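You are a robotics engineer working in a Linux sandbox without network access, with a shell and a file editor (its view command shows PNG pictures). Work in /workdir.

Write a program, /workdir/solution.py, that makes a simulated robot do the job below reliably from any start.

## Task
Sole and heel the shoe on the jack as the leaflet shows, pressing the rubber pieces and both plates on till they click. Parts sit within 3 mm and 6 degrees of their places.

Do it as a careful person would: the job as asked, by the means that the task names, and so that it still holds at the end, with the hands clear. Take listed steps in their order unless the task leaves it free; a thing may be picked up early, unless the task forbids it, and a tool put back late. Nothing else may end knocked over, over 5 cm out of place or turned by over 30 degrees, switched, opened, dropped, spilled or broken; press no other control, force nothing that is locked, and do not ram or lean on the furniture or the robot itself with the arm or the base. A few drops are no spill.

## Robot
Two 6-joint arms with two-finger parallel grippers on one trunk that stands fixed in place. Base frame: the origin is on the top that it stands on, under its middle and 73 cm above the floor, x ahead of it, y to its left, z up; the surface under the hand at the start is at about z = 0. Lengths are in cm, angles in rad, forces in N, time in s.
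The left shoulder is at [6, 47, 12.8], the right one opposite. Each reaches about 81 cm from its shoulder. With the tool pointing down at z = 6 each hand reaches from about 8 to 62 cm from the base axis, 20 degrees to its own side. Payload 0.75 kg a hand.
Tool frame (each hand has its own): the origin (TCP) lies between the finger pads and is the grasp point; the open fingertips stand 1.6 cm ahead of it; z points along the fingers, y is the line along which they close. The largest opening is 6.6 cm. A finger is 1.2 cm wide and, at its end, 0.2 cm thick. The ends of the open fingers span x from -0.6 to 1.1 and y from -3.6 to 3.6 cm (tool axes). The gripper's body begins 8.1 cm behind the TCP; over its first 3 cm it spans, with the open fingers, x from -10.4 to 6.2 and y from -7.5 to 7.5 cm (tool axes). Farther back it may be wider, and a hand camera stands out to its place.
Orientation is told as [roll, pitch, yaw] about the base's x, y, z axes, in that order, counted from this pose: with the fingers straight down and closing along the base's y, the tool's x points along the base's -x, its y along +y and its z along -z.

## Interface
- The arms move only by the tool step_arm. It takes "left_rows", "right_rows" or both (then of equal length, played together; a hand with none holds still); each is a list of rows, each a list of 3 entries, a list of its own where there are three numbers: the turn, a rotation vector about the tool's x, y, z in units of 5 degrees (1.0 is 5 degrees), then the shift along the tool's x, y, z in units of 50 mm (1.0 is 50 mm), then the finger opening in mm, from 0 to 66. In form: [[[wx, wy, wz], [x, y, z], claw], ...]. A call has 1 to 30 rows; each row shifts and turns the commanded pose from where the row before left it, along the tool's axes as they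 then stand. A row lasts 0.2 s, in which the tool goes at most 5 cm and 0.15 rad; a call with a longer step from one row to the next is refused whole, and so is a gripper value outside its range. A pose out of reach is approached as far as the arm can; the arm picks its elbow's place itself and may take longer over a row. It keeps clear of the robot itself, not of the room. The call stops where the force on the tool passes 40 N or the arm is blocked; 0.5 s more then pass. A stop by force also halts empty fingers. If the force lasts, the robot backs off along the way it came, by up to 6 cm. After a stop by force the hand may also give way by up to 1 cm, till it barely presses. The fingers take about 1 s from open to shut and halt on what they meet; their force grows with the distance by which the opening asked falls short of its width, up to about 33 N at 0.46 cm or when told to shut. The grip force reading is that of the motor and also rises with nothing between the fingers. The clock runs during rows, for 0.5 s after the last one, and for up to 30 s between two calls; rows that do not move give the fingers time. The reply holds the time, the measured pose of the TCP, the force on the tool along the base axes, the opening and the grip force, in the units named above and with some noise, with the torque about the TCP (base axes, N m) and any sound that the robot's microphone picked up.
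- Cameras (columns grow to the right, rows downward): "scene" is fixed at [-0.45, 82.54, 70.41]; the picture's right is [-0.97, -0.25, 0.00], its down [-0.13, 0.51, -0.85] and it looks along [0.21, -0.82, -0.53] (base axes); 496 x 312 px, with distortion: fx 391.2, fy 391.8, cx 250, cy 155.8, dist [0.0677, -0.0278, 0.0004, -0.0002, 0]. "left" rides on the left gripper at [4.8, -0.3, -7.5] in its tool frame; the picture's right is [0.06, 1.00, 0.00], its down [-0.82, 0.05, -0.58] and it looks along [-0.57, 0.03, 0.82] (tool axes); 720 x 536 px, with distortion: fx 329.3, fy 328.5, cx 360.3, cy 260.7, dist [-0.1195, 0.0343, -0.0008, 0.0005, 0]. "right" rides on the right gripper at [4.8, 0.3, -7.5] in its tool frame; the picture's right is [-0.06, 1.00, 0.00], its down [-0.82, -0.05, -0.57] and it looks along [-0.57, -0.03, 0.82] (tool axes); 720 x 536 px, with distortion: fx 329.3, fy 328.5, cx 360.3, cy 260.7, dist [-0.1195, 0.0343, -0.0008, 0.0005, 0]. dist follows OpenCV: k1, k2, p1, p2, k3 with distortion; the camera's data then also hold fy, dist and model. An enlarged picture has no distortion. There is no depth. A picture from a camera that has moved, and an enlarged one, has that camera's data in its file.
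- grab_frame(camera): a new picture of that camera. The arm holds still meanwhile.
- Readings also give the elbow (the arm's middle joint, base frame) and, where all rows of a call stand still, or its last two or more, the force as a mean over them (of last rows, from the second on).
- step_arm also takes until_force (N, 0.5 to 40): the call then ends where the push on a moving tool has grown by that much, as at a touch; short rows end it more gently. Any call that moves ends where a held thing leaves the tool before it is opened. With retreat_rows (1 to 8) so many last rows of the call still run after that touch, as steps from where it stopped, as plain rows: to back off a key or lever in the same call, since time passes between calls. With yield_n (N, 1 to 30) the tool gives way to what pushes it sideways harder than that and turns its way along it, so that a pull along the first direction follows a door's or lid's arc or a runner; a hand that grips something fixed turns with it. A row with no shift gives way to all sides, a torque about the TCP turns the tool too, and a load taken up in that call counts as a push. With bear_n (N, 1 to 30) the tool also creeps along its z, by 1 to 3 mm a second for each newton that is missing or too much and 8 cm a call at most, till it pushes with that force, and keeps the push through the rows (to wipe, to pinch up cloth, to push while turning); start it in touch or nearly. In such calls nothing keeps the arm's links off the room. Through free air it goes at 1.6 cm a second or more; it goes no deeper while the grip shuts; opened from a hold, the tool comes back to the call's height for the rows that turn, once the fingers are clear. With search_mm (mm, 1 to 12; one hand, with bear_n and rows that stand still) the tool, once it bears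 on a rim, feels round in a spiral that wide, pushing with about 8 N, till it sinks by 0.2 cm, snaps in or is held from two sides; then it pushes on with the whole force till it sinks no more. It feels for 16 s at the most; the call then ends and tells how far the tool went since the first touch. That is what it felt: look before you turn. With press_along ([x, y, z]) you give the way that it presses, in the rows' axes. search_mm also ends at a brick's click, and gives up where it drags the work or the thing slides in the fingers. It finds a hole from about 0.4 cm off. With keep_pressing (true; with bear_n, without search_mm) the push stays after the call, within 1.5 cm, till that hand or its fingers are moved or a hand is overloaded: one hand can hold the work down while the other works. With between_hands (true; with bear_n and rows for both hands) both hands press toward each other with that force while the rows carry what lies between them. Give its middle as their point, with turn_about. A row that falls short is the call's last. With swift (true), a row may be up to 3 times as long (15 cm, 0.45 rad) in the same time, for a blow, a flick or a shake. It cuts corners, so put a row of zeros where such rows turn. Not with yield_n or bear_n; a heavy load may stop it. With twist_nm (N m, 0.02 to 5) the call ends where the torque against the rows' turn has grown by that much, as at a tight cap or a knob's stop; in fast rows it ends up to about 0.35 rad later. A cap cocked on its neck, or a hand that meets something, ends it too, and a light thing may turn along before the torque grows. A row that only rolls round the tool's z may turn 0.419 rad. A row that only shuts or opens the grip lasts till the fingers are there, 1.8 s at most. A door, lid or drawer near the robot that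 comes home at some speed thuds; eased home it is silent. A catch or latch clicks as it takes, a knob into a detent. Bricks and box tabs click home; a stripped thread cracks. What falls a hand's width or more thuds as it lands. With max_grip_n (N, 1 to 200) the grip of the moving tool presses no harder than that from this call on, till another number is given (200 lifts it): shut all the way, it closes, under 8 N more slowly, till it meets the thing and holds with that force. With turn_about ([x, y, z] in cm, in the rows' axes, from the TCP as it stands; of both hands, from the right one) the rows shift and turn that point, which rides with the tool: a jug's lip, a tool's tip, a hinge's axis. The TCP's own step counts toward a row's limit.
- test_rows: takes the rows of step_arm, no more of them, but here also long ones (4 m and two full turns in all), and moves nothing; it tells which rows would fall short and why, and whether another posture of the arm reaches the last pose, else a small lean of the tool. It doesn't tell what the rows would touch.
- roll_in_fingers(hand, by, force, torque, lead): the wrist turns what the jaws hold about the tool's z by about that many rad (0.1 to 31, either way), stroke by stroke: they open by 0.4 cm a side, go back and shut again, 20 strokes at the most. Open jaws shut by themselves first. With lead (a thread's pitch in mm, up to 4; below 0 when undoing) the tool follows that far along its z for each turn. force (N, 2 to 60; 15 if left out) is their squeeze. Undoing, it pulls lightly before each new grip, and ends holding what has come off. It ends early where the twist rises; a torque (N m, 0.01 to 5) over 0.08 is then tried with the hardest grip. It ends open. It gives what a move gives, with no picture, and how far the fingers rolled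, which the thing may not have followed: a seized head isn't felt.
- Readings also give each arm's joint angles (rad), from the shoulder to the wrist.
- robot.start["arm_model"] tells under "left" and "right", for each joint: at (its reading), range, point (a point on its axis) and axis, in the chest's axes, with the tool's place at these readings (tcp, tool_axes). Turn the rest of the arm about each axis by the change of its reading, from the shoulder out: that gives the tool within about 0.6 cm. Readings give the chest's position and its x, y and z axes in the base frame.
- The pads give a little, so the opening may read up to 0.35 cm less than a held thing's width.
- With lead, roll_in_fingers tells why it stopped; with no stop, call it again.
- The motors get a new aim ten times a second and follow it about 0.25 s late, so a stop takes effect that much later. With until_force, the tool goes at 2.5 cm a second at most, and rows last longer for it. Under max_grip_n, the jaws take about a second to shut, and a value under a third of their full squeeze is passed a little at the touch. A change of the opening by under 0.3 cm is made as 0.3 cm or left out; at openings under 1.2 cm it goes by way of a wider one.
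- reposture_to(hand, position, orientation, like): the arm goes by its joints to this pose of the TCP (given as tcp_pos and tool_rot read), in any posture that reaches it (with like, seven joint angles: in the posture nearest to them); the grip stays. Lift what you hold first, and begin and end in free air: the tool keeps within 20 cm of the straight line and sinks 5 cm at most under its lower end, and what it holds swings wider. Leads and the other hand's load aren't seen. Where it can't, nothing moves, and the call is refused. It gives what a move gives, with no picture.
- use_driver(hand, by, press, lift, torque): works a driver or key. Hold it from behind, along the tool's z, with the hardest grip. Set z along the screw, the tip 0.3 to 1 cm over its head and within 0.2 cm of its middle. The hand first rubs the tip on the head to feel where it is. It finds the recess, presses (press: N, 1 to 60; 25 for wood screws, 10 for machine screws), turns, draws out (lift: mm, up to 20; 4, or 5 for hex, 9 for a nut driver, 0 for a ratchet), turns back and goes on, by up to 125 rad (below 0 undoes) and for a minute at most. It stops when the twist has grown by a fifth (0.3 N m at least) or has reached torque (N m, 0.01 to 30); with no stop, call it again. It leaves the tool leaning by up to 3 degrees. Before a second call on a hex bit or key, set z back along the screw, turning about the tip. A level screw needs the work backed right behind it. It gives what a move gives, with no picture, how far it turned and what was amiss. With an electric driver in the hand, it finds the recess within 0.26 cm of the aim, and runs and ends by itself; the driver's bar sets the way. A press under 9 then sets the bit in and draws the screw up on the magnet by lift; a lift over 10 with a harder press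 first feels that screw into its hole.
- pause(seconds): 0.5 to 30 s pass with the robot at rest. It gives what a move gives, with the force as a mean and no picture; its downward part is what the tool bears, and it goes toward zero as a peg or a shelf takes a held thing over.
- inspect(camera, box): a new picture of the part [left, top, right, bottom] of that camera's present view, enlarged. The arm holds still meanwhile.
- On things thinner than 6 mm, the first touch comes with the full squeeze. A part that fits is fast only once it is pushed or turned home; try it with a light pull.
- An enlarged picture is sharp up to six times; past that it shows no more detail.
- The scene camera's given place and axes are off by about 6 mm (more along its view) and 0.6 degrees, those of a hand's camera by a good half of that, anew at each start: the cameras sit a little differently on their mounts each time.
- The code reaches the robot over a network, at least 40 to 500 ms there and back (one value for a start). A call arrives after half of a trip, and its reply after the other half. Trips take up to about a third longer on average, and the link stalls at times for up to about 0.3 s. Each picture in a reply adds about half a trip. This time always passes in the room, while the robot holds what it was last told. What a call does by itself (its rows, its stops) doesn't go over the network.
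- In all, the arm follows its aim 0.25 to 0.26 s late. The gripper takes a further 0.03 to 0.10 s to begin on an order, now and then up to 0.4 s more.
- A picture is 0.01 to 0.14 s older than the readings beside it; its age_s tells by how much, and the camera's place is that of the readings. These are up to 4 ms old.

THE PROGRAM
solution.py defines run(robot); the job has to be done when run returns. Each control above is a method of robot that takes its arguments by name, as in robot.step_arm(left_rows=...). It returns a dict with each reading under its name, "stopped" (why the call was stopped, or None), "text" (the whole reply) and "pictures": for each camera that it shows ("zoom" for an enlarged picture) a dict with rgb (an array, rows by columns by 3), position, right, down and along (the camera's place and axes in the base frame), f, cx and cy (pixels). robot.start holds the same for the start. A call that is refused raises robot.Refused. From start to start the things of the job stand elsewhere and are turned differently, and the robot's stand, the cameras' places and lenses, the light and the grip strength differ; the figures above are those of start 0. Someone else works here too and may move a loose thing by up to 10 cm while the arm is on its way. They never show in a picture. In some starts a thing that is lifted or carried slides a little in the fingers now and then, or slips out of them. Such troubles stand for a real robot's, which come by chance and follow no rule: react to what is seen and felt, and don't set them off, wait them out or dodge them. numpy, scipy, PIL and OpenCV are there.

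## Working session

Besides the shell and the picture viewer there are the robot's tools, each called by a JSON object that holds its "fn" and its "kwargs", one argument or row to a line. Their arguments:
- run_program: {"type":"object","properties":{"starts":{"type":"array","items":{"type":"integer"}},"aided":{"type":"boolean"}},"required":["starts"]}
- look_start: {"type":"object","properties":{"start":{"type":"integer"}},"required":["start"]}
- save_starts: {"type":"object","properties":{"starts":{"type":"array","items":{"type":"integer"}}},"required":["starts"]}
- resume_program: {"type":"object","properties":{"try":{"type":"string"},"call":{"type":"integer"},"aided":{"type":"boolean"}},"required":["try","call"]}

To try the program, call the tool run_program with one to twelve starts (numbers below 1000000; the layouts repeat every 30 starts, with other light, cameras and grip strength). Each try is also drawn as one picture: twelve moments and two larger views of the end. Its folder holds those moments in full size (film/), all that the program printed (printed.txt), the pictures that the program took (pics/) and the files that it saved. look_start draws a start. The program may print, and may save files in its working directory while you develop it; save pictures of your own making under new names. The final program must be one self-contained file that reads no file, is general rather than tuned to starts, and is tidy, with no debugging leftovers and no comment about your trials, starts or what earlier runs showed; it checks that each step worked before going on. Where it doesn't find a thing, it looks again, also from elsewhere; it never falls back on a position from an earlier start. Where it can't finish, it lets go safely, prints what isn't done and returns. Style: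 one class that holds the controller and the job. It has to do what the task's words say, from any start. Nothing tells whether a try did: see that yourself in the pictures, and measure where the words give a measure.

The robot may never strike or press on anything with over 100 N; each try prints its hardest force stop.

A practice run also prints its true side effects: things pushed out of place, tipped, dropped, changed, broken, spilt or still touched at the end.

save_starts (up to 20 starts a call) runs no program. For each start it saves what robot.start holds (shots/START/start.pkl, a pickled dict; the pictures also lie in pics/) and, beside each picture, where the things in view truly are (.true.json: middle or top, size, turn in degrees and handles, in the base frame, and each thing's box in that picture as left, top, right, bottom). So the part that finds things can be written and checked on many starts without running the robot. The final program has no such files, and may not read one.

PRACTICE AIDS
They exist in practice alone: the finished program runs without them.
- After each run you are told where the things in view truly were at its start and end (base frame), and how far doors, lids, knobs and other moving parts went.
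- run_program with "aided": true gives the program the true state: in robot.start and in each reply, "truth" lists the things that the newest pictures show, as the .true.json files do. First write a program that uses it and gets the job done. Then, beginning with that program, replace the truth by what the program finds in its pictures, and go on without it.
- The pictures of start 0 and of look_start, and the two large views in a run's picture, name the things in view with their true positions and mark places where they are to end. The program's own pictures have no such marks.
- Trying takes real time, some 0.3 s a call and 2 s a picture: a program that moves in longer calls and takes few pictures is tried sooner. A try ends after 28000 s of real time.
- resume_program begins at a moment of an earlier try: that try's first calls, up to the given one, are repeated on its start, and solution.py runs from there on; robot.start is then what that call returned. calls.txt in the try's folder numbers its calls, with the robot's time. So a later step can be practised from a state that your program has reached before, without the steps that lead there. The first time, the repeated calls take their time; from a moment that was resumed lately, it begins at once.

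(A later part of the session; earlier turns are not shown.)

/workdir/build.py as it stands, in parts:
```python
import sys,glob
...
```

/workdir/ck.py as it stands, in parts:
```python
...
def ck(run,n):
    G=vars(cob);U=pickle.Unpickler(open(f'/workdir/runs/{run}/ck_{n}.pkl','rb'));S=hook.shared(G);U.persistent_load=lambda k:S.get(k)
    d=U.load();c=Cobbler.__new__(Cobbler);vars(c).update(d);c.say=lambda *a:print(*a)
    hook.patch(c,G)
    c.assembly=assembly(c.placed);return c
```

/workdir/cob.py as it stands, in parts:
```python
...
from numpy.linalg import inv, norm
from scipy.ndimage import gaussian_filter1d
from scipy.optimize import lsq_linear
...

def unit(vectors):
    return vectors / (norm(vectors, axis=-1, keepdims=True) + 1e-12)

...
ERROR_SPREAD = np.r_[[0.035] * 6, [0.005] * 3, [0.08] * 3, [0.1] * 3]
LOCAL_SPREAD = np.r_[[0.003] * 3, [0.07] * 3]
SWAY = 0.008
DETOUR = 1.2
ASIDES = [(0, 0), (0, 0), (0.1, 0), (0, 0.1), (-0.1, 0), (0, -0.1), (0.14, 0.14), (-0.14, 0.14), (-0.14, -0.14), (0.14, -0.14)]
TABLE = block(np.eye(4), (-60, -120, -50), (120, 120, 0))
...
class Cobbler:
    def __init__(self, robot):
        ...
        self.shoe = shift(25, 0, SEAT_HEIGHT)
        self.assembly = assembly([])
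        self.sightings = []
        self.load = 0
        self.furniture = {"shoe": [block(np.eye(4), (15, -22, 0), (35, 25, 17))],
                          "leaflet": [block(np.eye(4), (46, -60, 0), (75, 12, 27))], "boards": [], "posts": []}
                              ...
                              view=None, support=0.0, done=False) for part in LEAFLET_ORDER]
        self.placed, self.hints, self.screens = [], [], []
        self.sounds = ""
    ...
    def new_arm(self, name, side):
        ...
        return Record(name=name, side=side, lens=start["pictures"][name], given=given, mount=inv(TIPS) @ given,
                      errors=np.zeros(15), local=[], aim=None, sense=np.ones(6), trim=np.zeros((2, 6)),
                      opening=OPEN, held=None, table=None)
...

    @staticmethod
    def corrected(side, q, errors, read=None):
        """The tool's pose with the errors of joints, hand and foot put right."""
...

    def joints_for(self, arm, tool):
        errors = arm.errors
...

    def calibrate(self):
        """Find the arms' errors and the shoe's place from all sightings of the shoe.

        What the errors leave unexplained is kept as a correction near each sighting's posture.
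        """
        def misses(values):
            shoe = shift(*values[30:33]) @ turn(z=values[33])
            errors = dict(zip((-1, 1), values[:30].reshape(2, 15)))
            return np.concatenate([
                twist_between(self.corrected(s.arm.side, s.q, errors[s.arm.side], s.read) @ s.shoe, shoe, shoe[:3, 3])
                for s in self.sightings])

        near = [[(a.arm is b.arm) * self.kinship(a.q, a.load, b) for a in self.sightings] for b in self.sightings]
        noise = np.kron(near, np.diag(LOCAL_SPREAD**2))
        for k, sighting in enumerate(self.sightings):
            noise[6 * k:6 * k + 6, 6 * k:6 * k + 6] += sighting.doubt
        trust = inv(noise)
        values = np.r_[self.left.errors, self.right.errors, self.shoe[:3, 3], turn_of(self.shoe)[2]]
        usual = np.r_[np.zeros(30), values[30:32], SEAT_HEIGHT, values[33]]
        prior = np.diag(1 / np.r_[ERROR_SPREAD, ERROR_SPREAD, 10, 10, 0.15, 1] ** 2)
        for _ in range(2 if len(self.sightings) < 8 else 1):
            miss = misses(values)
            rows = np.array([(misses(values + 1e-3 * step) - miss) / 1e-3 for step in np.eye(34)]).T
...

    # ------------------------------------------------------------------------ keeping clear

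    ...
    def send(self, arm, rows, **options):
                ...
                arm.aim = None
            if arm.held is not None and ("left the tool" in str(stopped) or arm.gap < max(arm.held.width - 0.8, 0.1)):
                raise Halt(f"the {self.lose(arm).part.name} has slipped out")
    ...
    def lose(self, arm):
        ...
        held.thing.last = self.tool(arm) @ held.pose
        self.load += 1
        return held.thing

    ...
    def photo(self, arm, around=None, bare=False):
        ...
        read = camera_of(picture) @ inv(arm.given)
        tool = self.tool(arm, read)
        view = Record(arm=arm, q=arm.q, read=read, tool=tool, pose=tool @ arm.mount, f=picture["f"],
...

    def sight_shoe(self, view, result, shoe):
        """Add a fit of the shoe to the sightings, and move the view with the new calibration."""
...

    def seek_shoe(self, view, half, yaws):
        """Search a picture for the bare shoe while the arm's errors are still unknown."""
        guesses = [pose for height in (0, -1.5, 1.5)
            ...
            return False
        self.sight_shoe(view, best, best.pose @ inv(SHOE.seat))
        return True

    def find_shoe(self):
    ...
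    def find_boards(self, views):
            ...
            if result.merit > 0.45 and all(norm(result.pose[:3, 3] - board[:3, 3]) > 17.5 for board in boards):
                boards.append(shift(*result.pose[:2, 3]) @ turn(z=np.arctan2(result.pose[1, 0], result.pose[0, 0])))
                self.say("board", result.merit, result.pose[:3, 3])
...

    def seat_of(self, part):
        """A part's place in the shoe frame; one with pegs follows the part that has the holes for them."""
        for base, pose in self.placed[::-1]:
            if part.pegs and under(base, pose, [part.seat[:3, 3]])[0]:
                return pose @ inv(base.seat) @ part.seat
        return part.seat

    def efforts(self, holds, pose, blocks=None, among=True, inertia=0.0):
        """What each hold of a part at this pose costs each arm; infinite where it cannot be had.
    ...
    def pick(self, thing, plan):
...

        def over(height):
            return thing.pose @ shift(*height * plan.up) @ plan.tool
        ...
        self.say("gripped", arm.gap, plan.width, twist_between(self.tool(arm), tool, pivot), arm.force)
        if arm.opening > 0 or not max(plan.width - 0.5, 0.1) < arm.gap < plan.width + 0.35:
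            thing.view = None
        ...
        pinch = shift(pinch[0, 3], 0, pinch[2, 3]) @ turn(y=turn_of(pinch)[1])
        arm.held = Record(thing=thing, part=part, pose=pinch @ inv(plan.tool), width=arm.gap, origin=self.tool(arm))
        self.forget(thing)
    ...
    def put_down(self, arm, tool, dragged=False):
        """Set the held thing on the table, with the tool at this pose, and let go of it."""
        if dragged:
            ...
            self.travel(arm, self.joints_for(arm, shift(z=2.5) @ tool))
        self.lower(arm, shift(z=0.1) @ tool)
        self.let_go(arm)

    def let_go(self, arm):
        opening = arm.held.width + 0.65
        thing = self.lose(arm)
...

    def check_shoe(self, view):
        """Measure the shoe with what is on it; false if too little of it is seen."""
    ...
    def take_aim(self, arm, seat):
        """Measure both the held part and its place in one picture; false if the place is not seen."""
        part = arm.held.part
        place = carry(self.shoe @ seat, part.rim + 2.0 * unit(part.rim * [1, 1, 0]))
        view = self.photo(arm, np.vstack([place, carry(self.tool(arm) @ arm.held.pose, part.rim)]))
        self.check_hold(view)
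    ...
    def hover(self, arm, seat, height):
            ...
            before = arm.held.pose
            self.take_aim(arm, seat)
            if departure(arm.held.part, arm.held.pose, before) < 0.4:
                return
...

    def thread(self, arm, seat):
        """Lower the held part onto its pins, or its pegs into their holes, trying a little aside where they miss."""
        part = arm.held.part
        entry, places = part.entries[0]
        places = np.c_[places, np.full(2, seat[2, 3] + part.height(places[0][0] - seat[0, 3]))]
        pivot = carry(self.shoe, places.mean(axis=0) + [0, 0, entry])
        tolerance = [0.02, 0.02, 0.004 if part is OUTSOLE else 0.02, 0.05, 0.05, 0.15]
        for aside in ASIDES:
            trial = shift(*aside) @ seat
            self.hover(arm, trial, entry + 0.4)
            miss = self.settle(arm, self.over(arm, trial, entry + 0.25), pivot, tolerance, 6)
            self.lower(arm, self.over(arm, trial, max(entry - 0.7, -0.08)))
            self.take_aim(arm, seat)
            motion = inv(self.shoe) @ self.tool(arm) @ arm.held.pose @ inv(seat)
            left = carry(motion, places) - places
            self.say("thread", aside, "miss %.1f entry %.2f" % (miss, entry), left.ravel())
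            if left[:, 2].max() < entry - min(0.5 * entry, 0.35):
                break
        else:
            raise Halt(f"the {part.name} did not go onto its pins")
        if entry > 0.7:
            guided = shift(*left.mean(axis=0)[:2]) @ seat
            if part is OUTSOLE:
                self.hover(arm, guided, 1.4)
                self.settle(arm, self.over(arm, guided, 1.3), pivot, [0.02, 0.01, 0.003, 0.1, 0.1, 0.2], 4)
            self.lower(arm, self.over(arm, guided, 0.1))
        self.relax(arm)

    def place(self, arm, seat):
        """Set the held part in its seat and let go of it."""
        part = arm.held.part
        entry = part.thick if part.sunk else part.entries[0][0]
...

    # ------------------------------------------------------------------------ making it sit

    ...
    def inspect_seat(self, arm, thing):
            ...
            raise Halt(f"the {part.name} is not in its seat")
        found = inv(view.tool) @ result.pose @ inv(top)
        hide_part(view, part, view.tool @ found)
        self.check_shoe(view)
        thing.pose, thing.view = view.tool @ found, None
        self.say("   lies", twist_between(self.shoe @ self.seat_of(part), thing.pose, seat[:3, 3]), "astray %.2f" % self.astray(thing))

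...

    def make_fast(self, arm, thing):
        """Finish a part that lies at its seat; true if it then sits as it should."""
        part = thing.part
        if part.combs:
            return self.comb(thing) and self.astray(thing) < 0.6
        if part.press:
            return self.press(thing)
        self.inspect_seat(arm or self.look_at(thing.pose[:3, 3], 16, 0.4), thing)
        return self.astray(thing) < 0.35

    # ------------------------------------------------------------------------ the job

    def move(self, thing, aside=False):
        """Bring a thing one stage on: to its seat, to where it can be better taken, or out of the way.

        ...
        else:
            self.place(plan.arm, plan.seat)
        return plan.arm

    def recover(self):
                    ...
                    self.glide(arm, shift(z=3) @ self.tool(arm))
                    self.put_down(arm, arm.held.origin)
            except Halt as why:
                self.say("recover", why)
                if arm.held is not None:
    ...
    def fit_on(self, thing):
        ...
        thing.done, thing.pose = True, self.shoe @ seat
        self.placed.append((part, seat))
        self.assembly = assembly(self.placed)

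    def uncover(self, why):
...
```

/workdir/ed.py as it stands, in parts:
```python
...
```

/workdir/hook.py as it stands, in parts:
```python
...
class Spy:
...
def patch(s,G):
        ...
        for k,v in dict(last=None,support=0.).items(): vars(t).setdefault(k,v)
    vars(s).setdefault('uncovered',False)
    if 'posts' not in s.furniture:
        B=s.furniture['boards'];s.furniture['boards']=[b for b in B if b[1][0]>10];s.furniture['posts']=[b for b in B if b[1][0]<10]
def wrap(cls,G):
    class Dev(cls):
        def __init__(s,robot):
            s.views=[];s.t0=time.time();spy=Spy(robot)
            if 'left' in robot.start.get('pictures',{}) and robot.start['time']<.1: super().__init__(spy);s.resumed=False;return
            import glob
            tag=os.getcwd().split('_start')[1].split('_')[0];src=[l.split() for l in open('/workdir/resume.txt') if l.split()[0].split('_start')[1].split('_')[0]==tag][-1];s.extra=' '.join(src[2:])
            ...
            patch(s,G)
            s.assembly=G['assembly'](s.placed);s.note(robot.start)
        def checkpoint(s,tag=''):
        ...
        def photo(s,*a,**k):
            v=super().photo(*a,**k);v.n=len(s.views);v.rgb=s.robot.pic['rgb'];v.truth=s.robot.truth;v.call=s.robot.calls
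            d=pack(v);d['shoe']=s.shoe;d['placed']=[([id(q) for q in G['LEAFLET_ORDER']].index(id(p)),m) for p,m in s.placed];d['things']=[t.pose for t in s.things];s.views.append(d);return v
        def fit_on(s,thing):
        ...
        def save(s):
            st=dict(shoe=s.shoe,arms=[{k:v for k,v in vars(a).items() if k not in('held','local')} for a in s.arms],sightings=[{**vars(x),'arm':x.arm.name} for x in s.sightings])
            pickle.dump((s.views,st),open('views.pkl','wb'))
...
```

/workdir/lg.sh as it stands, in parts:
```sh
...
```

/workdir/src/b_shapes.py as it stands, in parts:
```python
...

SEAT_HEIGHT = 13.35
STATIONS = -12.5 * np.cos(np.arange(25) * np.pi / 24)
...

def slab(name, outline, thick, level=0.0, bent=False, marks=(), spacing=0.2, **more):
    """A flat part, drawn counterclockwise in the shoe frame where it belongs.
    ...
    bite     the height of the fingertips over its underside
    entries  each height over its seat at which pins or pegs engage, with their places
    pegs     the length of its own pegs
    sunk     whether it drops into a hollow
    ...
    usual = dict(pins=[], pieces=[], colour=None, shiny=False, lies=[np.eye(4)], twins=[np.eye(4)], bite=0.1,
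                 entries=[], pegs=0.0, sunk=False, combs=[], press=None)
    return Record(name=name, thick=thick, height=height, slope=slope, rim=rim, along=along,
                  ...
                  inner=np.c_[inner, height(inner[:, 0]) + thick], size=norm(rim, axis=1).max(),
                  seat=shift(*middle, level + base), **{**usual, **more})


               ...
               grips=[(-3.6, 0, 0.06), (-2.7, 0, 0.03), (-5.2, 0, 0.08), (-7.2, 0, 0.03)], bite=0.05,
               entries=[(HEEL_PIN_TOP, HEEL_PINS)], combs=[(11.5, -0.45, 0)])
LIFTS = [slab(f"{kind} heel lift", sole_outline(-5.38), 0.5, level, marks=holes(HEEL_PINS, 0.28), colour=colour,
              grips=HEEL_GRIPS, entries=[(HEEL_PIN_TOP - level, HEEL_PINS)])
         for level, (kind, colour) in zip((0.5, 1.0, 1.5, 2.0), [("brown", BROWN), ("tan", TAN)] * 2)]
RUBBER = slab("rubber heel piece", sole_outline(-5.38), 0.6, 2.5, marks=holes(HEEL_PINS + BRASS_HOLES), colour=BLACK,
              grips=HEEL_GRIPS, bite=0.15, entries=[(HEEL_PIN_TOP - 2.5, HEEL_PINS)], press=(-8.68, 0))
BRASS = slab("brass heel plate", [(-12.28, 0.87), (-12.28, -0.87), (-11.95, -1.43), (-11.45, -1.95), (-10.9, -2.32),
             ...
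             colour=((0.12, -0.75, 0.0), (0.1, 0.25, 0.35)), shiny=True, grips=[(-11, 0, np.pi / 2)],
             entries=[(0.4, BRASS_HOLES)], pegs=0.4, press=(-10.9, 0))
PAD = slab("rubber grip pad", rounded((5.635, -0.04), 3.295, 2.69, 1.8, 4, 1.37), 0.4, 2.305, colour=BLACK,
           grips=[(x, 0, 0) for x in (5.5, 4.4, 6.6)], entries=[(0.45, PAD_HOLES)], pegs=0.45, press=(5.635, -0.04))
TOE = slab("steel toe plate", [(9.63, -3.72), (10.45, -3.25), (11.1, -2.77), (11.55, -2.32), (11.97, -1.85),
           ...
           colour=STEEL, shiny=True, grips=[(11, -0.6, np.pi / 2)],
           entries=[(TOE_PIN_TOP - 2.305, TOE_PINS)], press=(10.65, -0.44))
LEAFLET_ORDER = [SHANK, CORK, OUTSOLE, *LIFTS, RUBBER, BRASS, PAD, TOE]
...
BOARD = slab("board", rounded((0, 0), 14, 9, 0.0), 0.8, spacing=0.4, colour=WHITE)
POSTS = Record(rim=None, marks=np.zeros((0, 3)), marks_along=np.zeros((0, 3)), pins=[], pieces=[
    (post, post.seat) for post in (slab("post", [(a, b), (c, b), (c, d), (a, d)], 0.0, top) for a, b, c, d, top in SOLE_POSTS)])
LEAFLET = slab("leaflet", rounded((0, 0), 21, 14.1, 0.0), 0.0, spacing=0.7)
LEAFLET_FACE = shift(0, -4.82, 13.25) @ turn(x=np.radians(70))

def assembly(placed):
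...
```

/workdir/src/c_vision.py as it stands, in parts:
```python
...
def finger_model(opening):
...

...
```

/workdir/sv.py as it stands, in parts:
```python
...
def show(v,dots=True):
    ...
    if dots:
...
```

```bash
cd /workdir && cat >> t4.py <<'E'
k=lambda d:(1+d)*np.exp(-d)
for rs,ts in ((0,0),(.0003,.007),(.0006,.014),(.001,.025),(.002,.05),(.003,.07)):
    print(rs,ts,[round(ll(k,sc,ld,rs,ts,1,dv)) for sc,ld,dv in ((1,.7,1),(1,.7,.3),(1,1,.3),(.3,1,.3),(3,1,.3))])
for S,m,J in data:
    N=J@P@J.T;D=np.zeros_like(N)
    for k,s in enumerate(S): D[6*k:6*k+6,6*k:6*k+6]=s.doubt
    r=(D@np.linalg.solve(N+D,m)).reshape(-1,6)
    for s,x in zip(S,r): print(s.arm.name[0],s.load,(x*[1000,1000,1000,100,100,100]).round(0),(np.sqrt(np.diag(s.doubt))*[1000,1000,1000,100,100,100]).round(0))
    break
E
sed -i 's/^for name,k in .*/for name,k in ():/' t4.py; python t4.py
```

```text
020_start2 22 [27.593 -5.931 13.231]
021_start0 23 [27.546 -5.693 13.362]
020_start0 24 [27.39  -5.765 13.364]
0 0 [1452, 1528, 1528, 1528, 1528]
0.0003 0.007 [1452, 1530, 1529, 1528, 1529]
0.0006 0.014 [1451, 1533, 1531, 1529, 1531]
0.001 0.025 [1446, 1532, 1532, 1531, 1525]
0.002 0.05 [1423, 1510, 1523, 1533, 1493]
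0.003 0.07 [1399, 1484, 1508, 1532, 1459]
r 0 [ 0.  5. -2. -2.  1.  2.] [11. 21.  6.  4.  4.  7.]
r 0 [ 1. -3. -1. -1. -1.  1.] [ 7. 12.  2.  2.  3.  4.]
r 0 [ 0. -2. -1.  1.  1.  0.] [ 6. 12.  3.  2.  3.  4.]
r 0 [ 1. -3. -0.  0.  0. -2.] [ 6. 16.  2.  3.  2.  6.]
r 0 [ 1. -3. -1.  1. -0. -1.] [ 6. 14.  2.  2.  3.  4.]
l 0 [-1.  0. -1. -0. -0. -3.] [ 6. 14.  3.  3.  2.  6.]
l 0 [ 1.  4. -0.  1. -0. -0.] [ 5. 12.  2.  2.  2.  4.]
l 0 [ 2.  1. -1. -0. -1. -3.] [ 6. 14.  2.  2.  3.  4.]
l 0 [ 0.  1. -2.  0.  1.  2.] [ 6. 11.  2.  2.  3.  4.]
l 1 [-1.  2. -0. -1. -0. -1.] [21. 19. 13. 11.  6. 19.]
l 1 [ 1.  1. -1.  1. -2.  2.] [13. 12.  2.  2.  3.  4.]
l 1 [ 3.  2. -1. -1.  1.  2.] [12. 11.  2.  2.  2.  3.]
l 2 [ 1.  3.  1. -1. -0. -1.] [6. 8. 2. 2. 2. 4.]
r 2 [ 3. -7.  3.  1. -4. -3.] [ 9. 16.  5.  4.  2.  8.]
r 2 [ 3. -6.  3.  2. -1. -1.] [ 9. 18.  5.  4.  3.  8.]
l 3 [-3.  2.  1. -2. -2. -4.] [7. 9. 4. 4. 4. 9.]
l 3 [-4. -0.  1. -1.  2. -1.] [14.  8.  2.  2.  4. 11.]
l 3 [-3. -1.  1.  1.  3. -4.] [12.  8.  2.  2.  2.  9.]
l 4 [-1. -0.  1. -0. -1. -1.] [10. 10.  2.  2.  2.  7.]
r 4 [-4. -8.  2. -2.  2. -3.] [ 8. 12.  3.  2.  2.  5.]
r 4 [-4. -7.  1.  1.  0. -5.] [ 8. 11.  4.  3.  2.  5.]
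l 5 [ 1.  0.  3. -0.  3. -3.] [10. 16.  6.  7.  6. 14.]
```

```bash
cd /workdir && cat >> t4.py <<'E'
print('prediction')
for S,m,J in data:
  n=sum(s.load==0 for s in S)
  for div in (.3,):
    N=J@P@J.T;D=np.zeros_like(N)
    for k,s in enumerate(S): D[6*k:6*k+6,6*k:6*k+6]=s.doubt*div+np.diag(np.square(LOCAL_SPREAD/5))
    a=slice(0,6*n);r=(m-N[:,a]@np.linalg.solve((N+D)[a,a],m[a])).reshape(-1,6)
    print(n)
    for s,x in list(zip(S,r))[n:]: print(s.arm.name[0],s.load,(x*[1000,1000,1000,100,100,100]).round(0))
E
python t4.py | sed -n '/prediction/,$p'
```

```text
prediction
9
l 1 [-1.  2.  0. -1. -2.  1.]
l 1 [ 1.  1.  0. -0. -4.  3.]
l 1 [ 3.  3.  1. -2. -1.  3.]
l 2 [ 1.  3.  2. -2. -2.  0.]
r 2 [ 3. -6.  4.  3. -5. -2.]
r 2 [ 2. -5.  4.  3. -2. -1.]
l 3 [-3.  2.  3. -1. -3. -1.]
l 3 [-4. -0.  2. -1.  1.  1.]
l 3 [-3. -0.  3.  1.  2. -2.]
l 4 [-1.  0.  2. -1. -2.  1.]
r 4 [-4. -6.  3. -2.  1. -3.]
r 4 [-5. -6.  2.  0. -0. -4.]
l 5 [ 2.  1.  3. -1.  2. -2.]
9
l 1 [-4.  4.  1.  8. -2.  3.]
l 1 [-6.  4. -0.  7.  0. -0.]
l 1 [-7.  5. -0.  6.  2. -1.]
l 2 [-1.  6. -1.  5.  2. -2.]
r 2 [  4. -11.   3.  -2.  -5.  -9.]
r 2 [ 1. -5.  1. -2. -2. -5.]
l 3 [-4.  6. -1.  5. -1.  1.]
l 3 [-4.  6. -2.  3.  4. -5.]
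l 3 [-4.  6. -1.  4.  4. -6.]
l 4 [-2.  5. -4. -1.  2. -4.]
r 4 [ 0. -2. -1. -1.  3. -1.]
r 4 [-0. -2. -1.  1.  3. -1.]
r 4 [-1. -4. -1.  5.  1. -1.]
r 4 [-1. -1.  0.  3.  3. -2.]
9
l 1 [-4.  4.  1.  8. -2.  3.]
l 1 [-6.  4. -0.  7.  0. -0.]
l 1 [-7.  5. -0.  6.  2. -1.]
l 2 [-1.  6. -1.  5.  2. -2.]
r 2 [  4. -11.   3.  -2.  -5.  -9.]
r 2 [ 1. -5.  1. -2. -2. -5.]
l 3 [-4.  6. -1.  5. -1.  1.]
l 3 [-4.  6. -2.  3.  4. -5.]
l 3 [-4.  6. -1.  4.  4. -6.]
l 4 [-2.  5. -4. -1.  2. -4.]
r 4 [ 0. -2. -1. -1.  3. -1.]
r 4 [-0. -2. -1.  1.  3. -1.]
l 5 [ 3.  7. -3.  5. -1.  9.]
r 7 [  6.  10.   1.  -1.   7. -13.]
r 9 [-15. -12.   2.   2.  15.  56.]
```

```bash
cd /workdir && cp -r src src_v2 && python - <<'E'
from ed import *
# shapes
sub(B,"SEAT_HEIGHT = 13.35","SEAT_HEIGHT = 13.25")
sub(B,"""    entries  each height over its seat at which pins or pegs engage, with their places
""","""    places   where pins or pegs hold it
    entry    the height over its seat at which these engage
""")
sub(B,"def slab(name, outline, thick, level=0.0, bent=False, marks=(), spacing=0.2, **more):","def slab(name, outline, thick, level=0.0, bent=False, marks=(), places=(), spacing=0.2, **more):")
sub(B,"entries=[], pegs=0.0,","entry=thick, pegs=0.0,")
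sub(B,"""                  seat=shift(*middle, level + base), **{**usual, **more})
""","""                  places=np.array([(x, y, level + base + height(x - middle[0])) for x, y in places]),
                  seat=shift(*middle, level + base), **{**usual, **more})


def sketch(marks=np.zeros((0, 3)), along=np.zeros((0, 3)), pins=(), pieces=()):
    \"\"\"A model with no rim of its own: lines, pins as (foot, top), and (part, pose) pieces.\"\"\"
    return Record(rim=None, marks=marks, marks_along=along, pins=pins, pieces=pieces)
""")
sub(B,"entries=[(HEEL_PIN_TOP, HEEL_PINS)], combs","places=HEEL_PINS, entry=HEEL_PIN_TOP, combs")
sub(B,"entries=[(HEEL_PIN_TOP - level, HEEL_PINS)])","places=HEEL_PINS, entry=HEEL_PIN_TOP - level)")
sub(B,"entries=[(HEEL_PIN_TOP - 2.5, HEEL_PINS)],","places=HEEL_PINS, entry=HEEL_PIN_TOP - 2.5,")
sub(B,"entries=[(0.4, BRASS_HOLES)],","places=BRASS_HOLES, entry=0.4,")
sub(B,"entries=[(0.45, PAD_HOLES)],","places=PAD_HOLES, entry=0.45,")
sub(B,"entries=[(TOE_PIN_TOP - 2.305, TOE_PINS)],","places=TOE_PINS, entry=TOE_PIN_TOP - 2.305,")
between(B,"POSTS = Record(","LEAFLET = slab",'''POSTS = sketch(pieces=[(post, post.seat) for post in (slab("post", [(a, b), (c, b), (c, d), (a, d)], 0.0, top)
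                                                      for a, b, c, d, top in SOLE_POSTS)])
''')
s=open('src/'+B).read();s=s[:s.index('def assembly(placed)')]+'''def footing(layers, part):
    """Of the layers on the shoe, the one that a part is to rest on, and its model less the edges that are covered."""
    top = max(k for k, layer in enumerate(layers) if under(layer.part, layer.pose, [part.seat[:3, 3]])[0])
    base, pose = layers[top].part, layers[top].pose
    rim, marks = np.ones(len(base.rim), bool), np.ones(len(base.marks), bool)
    for later in layers[top + 1:]:
        rim &= ~under(later.part, later.pose, carry(pose, base.rim), 0.3)
        marks &= ~under(later.part, later.pose, carry(pose, base.marks), 0.1)
    changes = dict(weight=base.weight * rim, marks=base.marks[marks], marks_along=base.marks_along[marks])
    return layers[top], Record(**{**vars(base), **changes})


def pins_for(part):
    """A model of the pins that a part goes onto, in the shoe frame."""
    return sketch(pins=[(foot, foot + [0, 0, part.entry]) for foot in part.places if not part.pegs])
''';open('src/'+B,'w').write(s)
sub(C,"return Record(rim=None, pins=[], pieces=[], marks=both_fingers(points, opening), marks_along=both_fingers(along, 0))","return sketch(both_fingers(points, opening), both_fingers(along, 0))")
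# control
sub(D,"LOCAL_SPREAD = np.r_[[0.003] * 3, [0.07] * 3]","SIGHTING_SPREAD = np.r_[[0.001] * 3, [0.025] * 3]")
sub(D,"ASIDES = [(0, 0), (0, 0), (0.1, 0), (0, 0.1), (-0.1, 0), (0, -0.1), (0.14, 0.14), (-0.14, 0.14), (-0.14, -0.14), (0.14, -0.14)]",
"ASIDES = [(0, 0), (0, 0), (0.16, 0), (-0.16, 0), (0, 0), (0, 0.16), (0, -0.16), (0, 0)]")
sub(D,"""        self.assembly = assembly([])
        self.sightings = []
        self.load = 0
""","""        self.layers = [Record(part=SHOE, pose=SHOE.seat)]
""")
sub(D,"self.placed, self.hints, self.screens = [], [], []","self.sightings, self.hints, self.screens = [], [], []")
sub(D,"errors=np.zeros(15), local=[], aim=None","errors=np.zeros(15), aim=None")
between(D,"    @staticmethod\n    def kinship","    def joints_for",'''    def tool(self, arm):
        return self.corrected(arm.side, arm.q, arm.errors, arm.read)

''')
between(D,"    def calibrate(self)","    # ------------------------------------------------------------------------ keeping clear",'''    def calibrate(self):
        """Find the arms' errors and the shoe's place from all sightings of the shoe."""
        def misses(values):
            shoe = shift(*values[30:33]) @ turn(z=values[33])
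            errors = dict(zip((-1, 1), values[:30].reshape(2, 15)))
            return np.concatenate([
                twist_between(self.corrected(s.side, s.q, errors[s.side], s.read) @ s.shoe, shoe, shoe[:3, 3])
                for s in self.sightings])

        trust = block_diag(*(inv(sighting.doubt) for sighting in self.sightings))
        values = np.r_[self.left.errors, self.right.errors, self.shoe[:3, 3], turn_of(self.shoe)[2]]
        usual = np.r_[np.zeros(30), values[30:32], SEAT_HEIGHT, values[33]]
        prior = np.diag(1 / np.r_[ERROR_SPREAD, ERROR_SPREAD, 10, 10, 0.15, 1] ** 2)
        for _ in range(2):
            miss = misses(values)
            rows = np.array([(misses(values + 1e-3 * step) - miss) / 1e-3 for step in np.eye(34)]).T
            values += np.linalg.solve(rows.T @ trust @ rows + prior, prior @ (usual - values) - rows.T @ trust @ miss)
        self.shoe = shift(*values[30:33]) @ turn(z=values[33])
        self.left.errors, self.right.errors = values[:30].reshape(2, 15)
        self.say("calibrate", np.abs(misses(values).reshape(-1, 6)).max(axis=0))

''')
sub(A,"from scipy.ndimage","from scipy.linalg import block_diag\nfrom scipy.ndimage")
sub(D,"        self.load += 1\n","")
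sub(D,"tool = self.tool(arm, read)","tool = self.corrected(arm.side, arm.q, arm.errors, read)")
between(D,"    def sight_shoe(","    def seek_shoe(","")
sub(D,'''"""Search a picture for the bare shoe while the arm's errors are still unknown."""''','''"""Search a picture for the bare shoe, and calibrate the arms with it; false if it is not there."""''')
sub(D,"""        self.sight_shoe(view, best, best.pose @ inv(SHOE.seat))
        return True
""","""        shoe = best.pose @ inv(SHOE.seat)
        doubt = inv(best.information / 4 + np.diag([100, 100, 100, 0.1, 0.1, 0.1])) + np.diag(SIGHTING_SPREAD**2)
        self.sightings.append(Record(side=view.arm.side, q=view.q, read=view.read, shoe=inv(view.tool) @ shoe, doubt=doubt))
        if len(self.sightings) == 1:
            self.shoe = upright(shoe)
        self.calibrate()
        return True
""")
sub(A,"def unit(vectors)",'''def upright(pose):
    return shift(*pose[:3, 3]) @ turn(z=np.arctan2(pose[1, 0], pose[0, 0]))


def unit(vectors)''')
sub(E,"boards.append(shift(*result.pose[:2, 3]) @ turn(z=np.arctan2(result.pose[1, 0], result.pose[0, 0])))","boards.append(shift(z=-result.pose[2, 3]) @ upright(result.pose))")
# job
between(F,"    def seat_of(","    def efforts(",'''    def seat_of(self, part):
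        """A part's place in the shoe frame; one with pegs follows the layer that has the holes for them."""
        if not part.pegs:
            return part.seat
        base, _ = footing(self.layers, part)
        return base.pose @ inv(base.part.seat) @ part.seat

''')
sub(F,"max(plan.width - 0.5, 0.1) < arm.gap","max(plan.width - 0.85, 0.1) < arm.gap")
sub(F,"pose=pinch @ inv(plan.tool), width=arm.gap, origin=self.tool(arm))","pose=pinch @ inv(plan.tool), width=plan.width, gap=arm.gap,\n                          origin=self.tool(arm))")
sub(D,"max(arm.held.width - 0.8, 0.1)","max(arm.held.gap - 0.8, 0.1)")
sub(F,"        self.load += 1\n","")
sub(F,"opening = arm.held.width + 0.65","opening = arm.held.width + 0.55")
between(F,"    def check_shoe(","    def over(",'''    def check_shoe(self, view, part, leeway):
        """Measure the shoe by the layer that a part is to rest on; false if too little of that is seen.

        The layer has play on the pins, so where those are in sight they tell how it lies on them.
        """
        base, model = footing(self.layers, part)
        result = fit(view, model, upright(self.shoe) @ base.pose, [0.002, 0.002, 0.05 * leeway] + [leeway] * 3, 0.1 + 0.6 * leeway)
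        self.say("shoe", view.n, "sup %.2f seen %.2f" % (result.support, result.seen), twist_between(self.shoe @ base.pose, result.pose, carry(self.shoe, part.seat[:3, 3])))
        if result.support < 0.55 or result.seen < 0.15:
            return False
        shoe = result.pose @ inv(base.pose)
        if base.part is not SHOE and not part.pegs:
            middle = part.places.mean(axis=0)
            guess = shift(*carry(shoe, middle) - carry(self.shoe, middle)) @ self.shoe
            pins = fit(view, pins_for(part), guess, [0.0005] * 3 + [0.05, 0.05, 0.005], 0.15)
            self.say("   pins", "sup %.2f seen %.2f" % (pins.support, pins.seen), twist_between(shoe, pins.pose, carry(shoe, middle)))
            if pins.support > 0.6 and pins.seen > 0.7:
                shoe, base.pose = pins.pose, inv(pins.pose) @ result.pose
        self.shoe = shoe
        return True

    def photo_of_seat(self, arm, seat):
        """A picture of the held part and its seat, by which the hold is measured."""
        part = arm.held.part
        place = carry(self.shoe @ seat, part.rim + 2.0 * unit(part.rim * [1, 1, 0]))
        view = self.photo(arm, np.vstack([place, carry(self.tool(arm) @ arm.held.pose, part.rim)]))
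        self.check_hold(view)
        hide_part(view, part, view.tool @ arm.held.pose)
        return view

    def look_out(self, arm, seat):
        """Measure the held part and the shoe from where the one does not hide the other, then move over the seat."""
        part, blocks, found = arm.held.part, self.blocks(arm), []
        base, model = footing(self.layers, part)
        shape = sketch(pins=pins_for(part).pins, pieces=[(model, base.pose)])
        points, _, weight = edges(shape, seat[:3, 3] + [0, 0, 12], 300.0)
        weight = weight * np.exp(-np.square(norm(points - seat[:3, 3], axis=1) / (2 + part.size)))
        for x, y, z in itertools.product((-6, -3, 0, 3, 6), (-7, -3.5, 0, 3.5, 7), (0, 3)):
            tool = self.shoe @ shift(x, y, part.entry + 1.7 + z) @ seat @ inv(arm.held.pose)
            q = self.joints_for(arm, tool)
            if in_range(q, 0.03):
                seen = in_sight(self.imagine(arm, tool), carry(self.shoe, points)) @ weight / weight.sum()
                found.append((0.035 * norm([x, y, z]) - seen, q))
        postures = (q for _, q in sorted(found, key=lambda entry: entry[0])
                    if self.clearance(arm, q, blocks, held=arm.held) > 1.0)
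        for q in itertools.islice(postures, 4):
            self.travel(arm, q)
            if self.check_shoe(self.photo_of_seat(arm, seat), part, 0.3):
                self.glide(arm, self.over(arm, seat, part.entry + 1.4), 2.5)
                return
        raise Halt("the shoe was not seen")

''')
sub(F,"""            self.take_aim(arm, seat)
            if departure(arm.held.part""","""            self.check_shoe(self.photo_of_seat(arm, seat), arm.held.part, 0.04)
            if departure(arm.held.part""")
sub(F,"""        part = arm.held.part
        self.hover(arm, seat, part.thick + 0.5)""","""        part = arm.held.part
        self.look_out(arm, seat)
        self.hover(arm, seat, part.thick + 0.5)""")
between(F,"    def thread(","    # ------------------------------------------------------------------------ making it sit",'''    def thread(self, arm, seat):
        """Lower the held part onto its pins, or its pegs into their holes, trying a little aside where they miss."""
        part, entry = arm.held.part, arm.held.part.entry
        places = carry(seat @ inv(part.seat), part.places)
        tolerance = [0.02, 0.02, 0.004 if part is OUTSOLE else 0.02, 0.05, 0.05, 0.15]
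        for attempt, aside in enumerate(ASIDES):
            if attempt % 4 == 0:
                self.look_out(arm, seat)
            trial = shift(*aside) @ seat
            self.hover(arm, trial, entry + 0.45)
            pivot = carry(self.shoe, places.mean(axis=0) + [0, 0, entry])
            miss = self.settle(arm, self.over(arm, trial, entry + 0.3), pivot, tolerance, 6)
            self.lower(arm, self.over(arm, trial, max(entry - 0.7, -0.08)))
            view = self.photo_of_seat(arm, seat)
            left = carry(inv(self.shoe) @ view.tool @ arm.held.pose @ inv(seat), places) - places
            self.say("thread", aside, "miss %.1f entry %.2f" % (miss, entry), left.ravel())
            if left[:, 2].max() < entry - 0.2:
                break
            self.glide(arm, shift(z=entry + 1.0 - left[:, 2].min()) @ self.tool(arm), learn=False)
        else:
            raise Halt(f"the {part.name} did not go onto its pins")
        if entry > 0.7:
            guided = shift(*left.mean(axis=0)[:2] / 2) @ seat
            if part is OUTSOLE:
                self.glide(arm, self.over(arm, guided, 1.5), learn=False)
                self.photo_of_seat(arm, seat)
                self.settle(arm, self.over(arm, guided, 1.35), pivot, [0.02, 0.01, 0.003, 0.1, 0.1, 0.2], 4)
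            self.lower(arm, self.over(arm, guided, 0.1))
        self.relax(arm)

''')
sub(F,"""        found = inv(view.tool) @ result.pose @ inv(top)
        hide_part(view, part, view.tool @ found)
        self.check_shoe(view)
        thing.pose, thing.view = view.tool @ found, None
""","""        thing.pose, thing.view = result.pose @ inv(top), None
        hide_part(view, part, thing.pose)
        self.check_shoe(view, part, 0.15)
""")
between(F,"    def make_fast(","    # ------------------------------------------------------------------------ the job",'''    def make_fast(self, arm, thing):
        """Finish a part that lies at its seat; true if it then sits as it should."""
        part = thing.part
        if part.press:
            return self.press(thing)
        if part.sunk:
            return self.comb(thing) and self.astray(thing) < 0.6
        if arm is not None:
            self.inspect_seat(arm, thing)
        if part.combs and self.astray(thing) > 0.35:
            self.comb(thing)
        return self.astray(thing) <= 0.35

''')
sub(F,"""        else:
            self.place(plan.arm, plan.seat)
        return plan.arm""","""        else:
            (self.drop_in if thing.part.sunk else self.thread)(plan.arm, plan.seat)
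        self.let_go(plan.arm)
        return plan.arm""")
sub(F,'''"""Set the held thing on the table, with the tool at this pose, and let go of it."""''','''"""Set the held thing on the table, with the tool at this pose."""''')
sub(F,"""        self.lower(arm, shift(z=0.1) @ tool)
        self.let_go(arm)
""","""        self.lower(arm, shift(z=0.1) @ tool)
""")
sub(F,"""                    self.put_down(arm, arm.held.origin)
""","""                    self.put_down(arm, arm.held.origin)
                    self.let_go(arm)
""")
sub(F,"""        self.placed.append((part, seat))
        self.assembly = assembly(self.placed)
""","""        if not part.sunk:
            self.layers.append(Record(part=part, pose=seat))
""")
E
python - <<'E'
s=open('/workdir/hook.py').read()
s=s.replace("s.assembly=G['assembly'](s.placed);s.note","s.note")
s=s.replace("    vars(s).setdefault('uncovered',False)\n","""    vars(s).setdefault('uncovered',False)
    if 'layers' not in vars(s):
        s.layers=[G['Record'](part=p,pose=m) for p,m in [(G['SHOE'],G['SHOE'].seat)]+s.placed if not p.sunk]
        s.sightings=[x for x in s.sightings if x.load==0]
        for x in s.sightings: x.side=x.arm.side
        s.say=lambda *a:None;s.calibrate();del s.say
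        for t in s.things:
            if t.done: t.pose=s.shoe@t.part.seat
""")
s=s.replace("d['placed']=[([id(q) for q in G['LEAFLET_ORDER']].index(id(p)),m) for p,m in s.placed]","d['placed']=[([id(q) for q in G['LEAFLET_ORDER']].index(id(l.part)),l.pose) for l in s.layers[1:]]")
s=s.replace("sightings=[{**vars(x),'arm':x.arm.name} for x in s.sightings]","sightings=[{**vars(x),'arm':None} for x in s.sightings]")
open('/workdir/hook.py','w').write(s)
s=open('/workdir/ck.py').read()
s=s.replace("c.say=lambda *a:print(*a)\n    hook.patch(c,G)\n    c.assembly=assembly(c.placed);return c","hook.patch(c,G)\n    c.say=lambda *a:print(*a);return c").replace("vars(c).update(d);hook","vars(c).update(d);hook")
open('/workdir/ck.py','w').write(s)
s=open('/workdir/sv.py').read()
s=s.replace("A=assembly([(LEAFLET_ORDER[k],m) for k,m in v.placed]);draw","A=sketch(pieces=[(SHOE,SHOE.seat)] if not v.placed else [(LEAFLET_ORDER[k],m) for k,m in v.placed[:1]+v.placed[1:][-1:]]);draw")
open('/workdir/sv.py','w').write(s)
E
python build.py x_first && cat ck.py && cat > t5.py <<'E'
from ck import *
from ld import load,P
V,st=load('022_start2')
for n0,N in ((211,(7,8,10)),(270,(19,20)),(294,(26,27))):
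    c=ck('022_start2',n0);arm=c.right
    for n in N:
        v=V[n];v.arm=arm;v.tool=c.corrected(1,v.q,arm.errors,v.read);v.pose=v.tool@v.mount;v.n=n
        part=LEAFLET_ORDER[len(v.placed)];arm.held=Record(part=part,pose=v.held[1]);c.check_hold(v);hide_part(v,part,v.tool@arm.held.pose)
        c.check_shoe(v,part,.3 if n==N[0] else .04)
E
python t5.py
```

```text
"""load a checkpoint offline"""
import pickle,numpy as np,cob,hook
from cob import *
def ck(run,n):
    G=vars(cob);U=pickle.Unpickler(open(f'/workdir/runs/{run}/ck_{n}.pkl','rb'));S=hook.shared(G);U.persistent_load=lambda k:S.get(k)
    d=U.load();c=Cobbler.__new__(Cobbler);vars(c).update(d);hook.patch(c,G)
    c.say=lambda *a:print(*a);return c
hold 7 sup 0.91 seen 0.87 [ 0.003 -0.006  0.029 -0.114  0.001  0.014]
shoe 7 sup 0.93 seen 1.00 [ 0.    -0.    -0.004 -0.083 -0.038 -0.038]
   pins sup 0.71 seen 1.00 [-0.     0.     0.004  0.062 -0.007 -0.   ]
hold 8 sup 0.90 seen 0.88 [-0.     0.     0.    -0.007  0.001  0.   ]
shoe 8 sup 0.85 seen 0.35 [ 0.     0.    -0.001 -0.004  0.027  0.006]
   pins sup 0.00 seen 0.00 [-0.    -0.     0.001  0.     0.     0.   ]
hold 10 sup 0.90 seen 0.88 [ 0.    -0.001  0.    -0.001  0.     0.001]
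shoe 10 sup 0.86 seen 0.40 [ 0.    -0.    -0.    -0.021 -0.005 -0.022]
   pins sup 0.00 seen 0.00 [-0.  0.  0. -0.  0.  0.]
hold 19 sup 0.92 seen 0.87 [ 0.005 -0.005  0.034 -0.144  0.014  0.022]
shoe 19 sup 0.63 seen 0.93 [-0.002  0.     0.001 -0.082  0.03  -0.096]
   pins sup 0.78 seen 1.00 [ 0.002 -0.    -0.001  0.016 -0.034  0.   ]
hold 20 sup 0.88 seen 0.88 [ 0.    -0.001  0.001 -0.003  0.003  0.005]
shoe 20 sup 0.82 seen 0.31 [-0.     0.001 -0.001 -0.023 -0.046  0.024]
   pins sup 0.00 seen 0.00 [ 0.    -0.001  0.001  0.    -0.    -0.   ]
hold 26 sup 0.88 seen 0.88 [ 0.005 -0.004  0.019 -0.103  0.006 -0.081]
shoe 26 sup 0.90 seen 0.89 [-0.     0.     0.004 -0.097  0.049 -0.036]
   pins sup 0.67 seen 1.00 [ 0.    -0.    -0.004  0.008 -0.034 -0.   ]
hold 27 sup 0.88 seen 0.88 [ 0.001  0.001  0.002 -0.001  0.007 -0.011]
shoe 27 sup 0.85 seen 0.29 [-0.     0.    -0.001 -0.013  0.027  0.003]
   pins sup 0.00 seen 0.00 [ 0.    -0.     0.001  0.    -0.    -0.   ]
```

```bash
cd /workdir && cat resume.txt; echo "022_start2 319" >> resume.txt
```

```text
021_start0 155 c.upto=4
020_start2 211
```

{"fn": "resume_program", "kwargs": {
  "try": "022_start2",
  "call": 319
}}

```text
start 2: the program ran to its end; ended at 1213 s after 388 calls; force stops 0; side effects: none; picture: runs/023_start2/film.png
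truly, at the start (base frame, cm): steel shank middle [45.5, 7.8, 0.3], turned 143.0 degrees; cork filler middle [47.6, 22.8, 2.0], turned -102.0 degrees; leather outsole middle [30.1, 32.3, 1.2], turned -11.0 degrees; brown heel lift middle [23.4, -30.4, 2.1], turned -84.0 degrees; tan heel lift middle [32.7, -29.4, 2.1], turned -84.0 degrees; brown heel lift middle [33.7, -38.6, 2.1], turned -84.0 degrees; tan heel lift middle [24.3, -39.6, 2.1], turned -84.0 degrees; rubber heel piece middle [25.3, -48.7, 2.1], turned -84.0 degrees; brass heel plate middle [34.4, -45.1, 1.8], turned -84.0 degrees; steel toe plate middle [35.1, -50.8, 2.0], turned -84.0 degrees; rubber grip pad middle [45.7, 13.8, 1.8], turned -102.0 degrees; lasted shoe middle [27.5, -6.0, 10.3], turned -90.0 degrees; leaflet middle [56.0, -33.8, 13.3], turned -100.0 degrees; heel parts board middle [29.0, -39.3, 0.9], turned -84.0 degrees; sole parts board middle [42.0, 25.5, 1.8], turned -102.0 degrees
truly, at the end (base frame, cm): leather outsole middle [27.5, -6.0, 14.4], turned -90.0 degrees; brown heel lift middle [27.5, 3.0, 15.0], turned -89.0 degrees; tan heel lift middle [27.0, 3.1, 16.4], turned -87.0 degrees; brown heel lift middle [27.5, 3.0, 14.0], turned -90.0 degrees; tan heel lift middle [27.5, 3.0, 14.5], turned -91.0 degrees; rubber heel piece middle [24.0, -46.0, 1.8], turned -82.0 degrees; brass heel plate middle [34.4, -45.1, 1.8], turned -84.0 degrees; steel toe plate middle [35.1, -50.8, 2.0], turned -84.0 degrees; rubber grip pad middle [45.7, 13.8, 1.8], turned -102.0 degrees; heel parts board middle [29.0, -39.3, 0.9], turned -84.0 degrees; leaflet middle [56.0, -33.8, 13.3], turned -100.0 degrees; sole parts board middle [42.0, 25.5, 1.8], turned -102.0 degrees; lasted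 shoe middle [27.5, -6.0, 10.3], turned -90.0 degrees
failed ['rubber heel piece']
```

```bash
cd /workdir; ./lg.sh 023_start2 0 1000 "settle|route|   pins sup .00" | head -90
```

```text
[319] CHECKPOINT 319 rubber heel piece
[319] plan rubber heel piece right cost .20 tilt 14 [2.571 .065 .269] w 5.94 
[321] examine 0 rubber heel piece merit .85 sup .89 seen 1.00 [ 25.877 -48.745 1.666] slant .3
[323] examine 1 rubber heel piece merit .85 sup .88 seen 1.00 [ 25.855 -48.755 1.649] slant .2
[325] examine 2 rubber heel piece merit .79 sup .85 seen 1.00 [ 25.854 -48.737 1.654] slant .3
[327] lower [ .001 .001 -.001 -.004 .079 .009] [2. .2 6.4]
[327] at part [ .001 .001 -.001 -.004 .079 .009] [2. .2 6.4]
[328] gripped 5.38 5.935 [-.001 .001 .003 -.031 -.013 .04 ] [-1.1 .9 6.9]
[331] hold 3 sup .45 seen .80 [ .018 -.092 -.007 .185 -.021 -.153]
[331] HALT the rubber heel piece cannot be made out in the fingers
[335] lower [-.001 .002 .003 -.086 .148 -.109] [-.1 -.4 5. ]
[339] plan rubber heel piece right cost .24 tilt 14 [2.571 .065 .269] w 5.94 
[341] examine 4 rubber heel piece merit .83 sup .87 seen .94 [ 25.981 -48.671 1.625] slant .2
[343] examine 5 rubber heel piece merit .79 sup .84 seen .95 [ 25.965 -48.702 1.626] slant .1
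[345] examine 6 rubber heel piece merit .84 sup .87 seen 1.00 [ 25.941 -48.669 1.63 ] slant .0
[347] lower [ .002 .006 -.002 -.071 -.018 . ] [ .6 -.3 5. ]
[347] at part [ .002 .006 -.002 -.071 -.018 . ] [ .6 -.3 5. ]
[348] gripped 5.38 5.935 [ . -.002 -.002 .003 -.041 .039] [-1.8 -.3 3.7]
[351] hold 7 sup .63 seen .92 [-.012 .041 .014 -1.2 -.095 .951]
[351] shoe 7 sup .32 seen 1.00 [-. . .015 -.17 -.056 .335]
[353] hold 8 sup .81 seen .96 [-.03 .88 .037 -.164 -.007 -.19 ]
[353] shoe 8 sup .50 seen .88 [ . -. .011 -.14 -.051 .251]
[355] hold 9 sup .81 seen .96 [ . . -. -.003 . -. ]
[355] shoe 9 sup .20 seen .66 [ . . -.002 .014 .278 -.192]
[357] hold 10 sup .81 seen .96 [-. -.001 .001 -.001 . .001]
[357] shoe 10 sup .34 seen .75 [-. . .012 -.042 -.12 .097]
[357] HALT the shoe was not seen
[361] lower [-.001 -.003 .002 .218 .084 -.037] [ .4 -1. 6.6]
[365] plan rubber heel piece right cost 1.05 tilt 21 [2.504 .061 .326] w 5.94 
[367] examine 11 rubber heel piece merit .72 sup .91 seen .58 [ 25.545 -47.596 1.684] slant .5
[369] examine 12 rubber heel piece merit .83 sup .86 seen .89 [ 25.539 -47.565 1.647] slant .4
[369] plan rubber heel piece right cost .38 tilt 14 [2.571 .065 .269] w 5.94 
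[371] examine 13 rubber heel piece merit .85 sup .88 seen 1.00 [ 25.653 -47.655 1.67 ] slant .2
[373] examine 14 rubber heel piece merit .86 sup .88 seen 1.00 [ 25.661 -47.655 1.627] slant .2
[375] examine 15 rubber heel piece merit .81 sup .87 seen 1.00 [ 25.643 -47.652 1.642] slant .3
[380] lower [ .004 .002 . -.018 .06 -.163] [-.8 -1.8 5.9]
[381] lower [-.002 -.002 -.003 .045 -.049 -.005] [.1 .3 4.2]
[381] at part [-.002 -.002 -.003 .045 -.049 -.005] [.1 .3 4.2]
[382] gripped 5.38 5.935 [ . -.002 .003 .021 -.009 .03 ] [.1 .2 3. ]
[385] hold 16 sup .45 seen .82 [ .044 -.084 .024 .195 -.059 .167]
[385] HALT the rubber heel piece cannot be made out in the fingers
[389] lower [ .001 .004 -.001 .126 .035 .049] [-1. -1.1 12. ]
[393] plan rubber heel piece right cost .40 tilt 14 [1.474 .013 .269] w 6.09 
[395] examine 17 rubber heel piece merit .86 sup .90 seen .99 [ 25.572 -47.249 1.567] slant 14.9
[397] examine 18 rubber heel piece merit .86 sup .89 seen .96 [ 25.558 -47.263 1.55 ] slant 15.0
[397] plan rubber heel piece right cost .42 tilt 14 [2.571 .065 .269] w 5.94 
[399] examine 19 rubber heel piece merit .84 sup .87 seen .93 [ 25.51 -47.206 1.573] slant 15.0
[401] examine 20 rubber heel piece merit .78 sup .84 seen .93 [ 25.486 -47.217 1.561] slant 15.1
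[403] examine 21 rubber heel piece merit .83 sup .87 seen 1.00 [ 25.504 -47.21 1.585] slant 14.9
[405] lower [ .004 -.003 -.003 .015 -.037 .017] [.4 1.5 6.2]
[405] at part [ .004 -.003 -.003 .015 -.037 .017] [.4 1.5 6.2]
[406] gripped 5.38 5.935 [-. .001 .006 .002 -. .029] [-.3 .2 7.1]
[409] hold 22 sup .69 seen .91 [ .012 -.046 .04 -1.003 -.05 .98 ]
[409] shoe 22 sup .32 seen 1.00 [-. . .015 -.174 -.071 .352]
[411] hold 23 sup .70 seen .91 [.001 . .001 .001 .009 .002]
[411] shoe 23 sup .47 seen 1.00 [-. -. .011 -.135 -.021 .206]
[413] hold 24 sup .68 seen .91 [-. .001 -.001 -.003 -.004 -.001]
[413] shoe 24 sup .33 seen 1.00 [ . . .013 -.221 .001 -.126]
[415] hold 25 sup .69 seen .91 [ .001 .001 .001 -.005 .008 -. ]
[415] shoe 25 sup .25 seen .69 [ . . -. -.092 -.14 .363]
[415] HALT the shoe was not seen
[419] lower [ . .018 -.002 -.195 .109 -.218] [-.2 .3 6.3]
[423] plan rubber heel piece right cost .44 tilt 14 [1.474 .013 .269] w 6.09 
[425] examine 26 rubber heel piece merit .81 sup .86 seen .96 [ 25.602 -46.867 1.487] slant 13.8
[427] examine 27 rubber heel piece merit .80 sup .84 seen .96 [ 25.601 -46.836 1.479] slant 13.8
[429] examine 28 rubber heel piece merit .83 sup .87 seen 1.00 [ 25.588 -46.878 1.496] slant 13.7
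[431] lower [ . .001 -. .048 -.049 .042] [. .7 5.1]
[431] at part [ . .001 -. .048 -.049 .042] [. .7 5.1]
[432] gripped 5.55 6.089 [-. . -. .011 -.001 .029] [.5 .6 3.9]
[435] hold 29 sup .73 seen .88 [ .011 -.049 .024 -.813 -.002 .87 ]
[435] shoe 29 sup .35 seen .94 [-. . .015 -.028 .025 -.065]
[437] hold 30 sup .73 seen .88 [-.003 . -. .002 -.01 -.008]
[437] shoe 30 sup .32 seen .92 [ . -. .001 -.126 .252 .183]
[439] hold 31 sup .71 seen .89 [-.003 .002 -.003 .002 -.019 -.011]
[439] shoe 31 sup .48 seen .64 [-. -. -.006 -.125 .038 .441]
[441] hold 32 sup .71 seen .88 [-.002 .001 -.001 .001 -.008 -.006]
[441] shoe 32 sup .39 seen .70 [-. . .013 -.016 -.062 -.034]
[441] HALT the shoe was not seen
[445] lower [-.002 -.003 -.003 .079 .053 .065] [1.3 2.6 7.5]
[449] plan rubber heel piece right cost .52 tilt 14 [1.474 .013 .269] w 6.09 
[451] examine 33 rubber heel piece merit .85 sup .89 seen .93 [ 25.421 -46.918 1.538] slant 13.5
[453] examine 34 rubber heel piece merit .85 sup .89 seen .92 [ 25.427 -46.919 1.526] slant 13.4
[455] examine 35 rubber heel piece merit .85 sup .88 seen 1.00 [ 25.419 -46.902 1.54 ] slant 12.9
[458] lower [ .003 .008 . -.054 -.029 -.051] [.5 1.3 5.7]
[458] at part [ .003 .008 . -.054 -.029 -.051] [.5 1.3 5.7]
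[459] gripped 5.54 6.089 [-.005 -. . .026 -.003 .042] [-1.7 1.7 4.8]
[462] hold 36 sup .38 seen .88 [ .003 -.021 -.023 .094 .042 .004]
[462] HALT the rubber heel piece cannot be made out in the fingers
[466] lower [-.002 -.005 -.005 .196 -.262 .072] [-.1 1.2 4.4]
[470] plan rubber heel piece right cost .56 tilt 14 [2.571 .065 .269] w 5.94 
```

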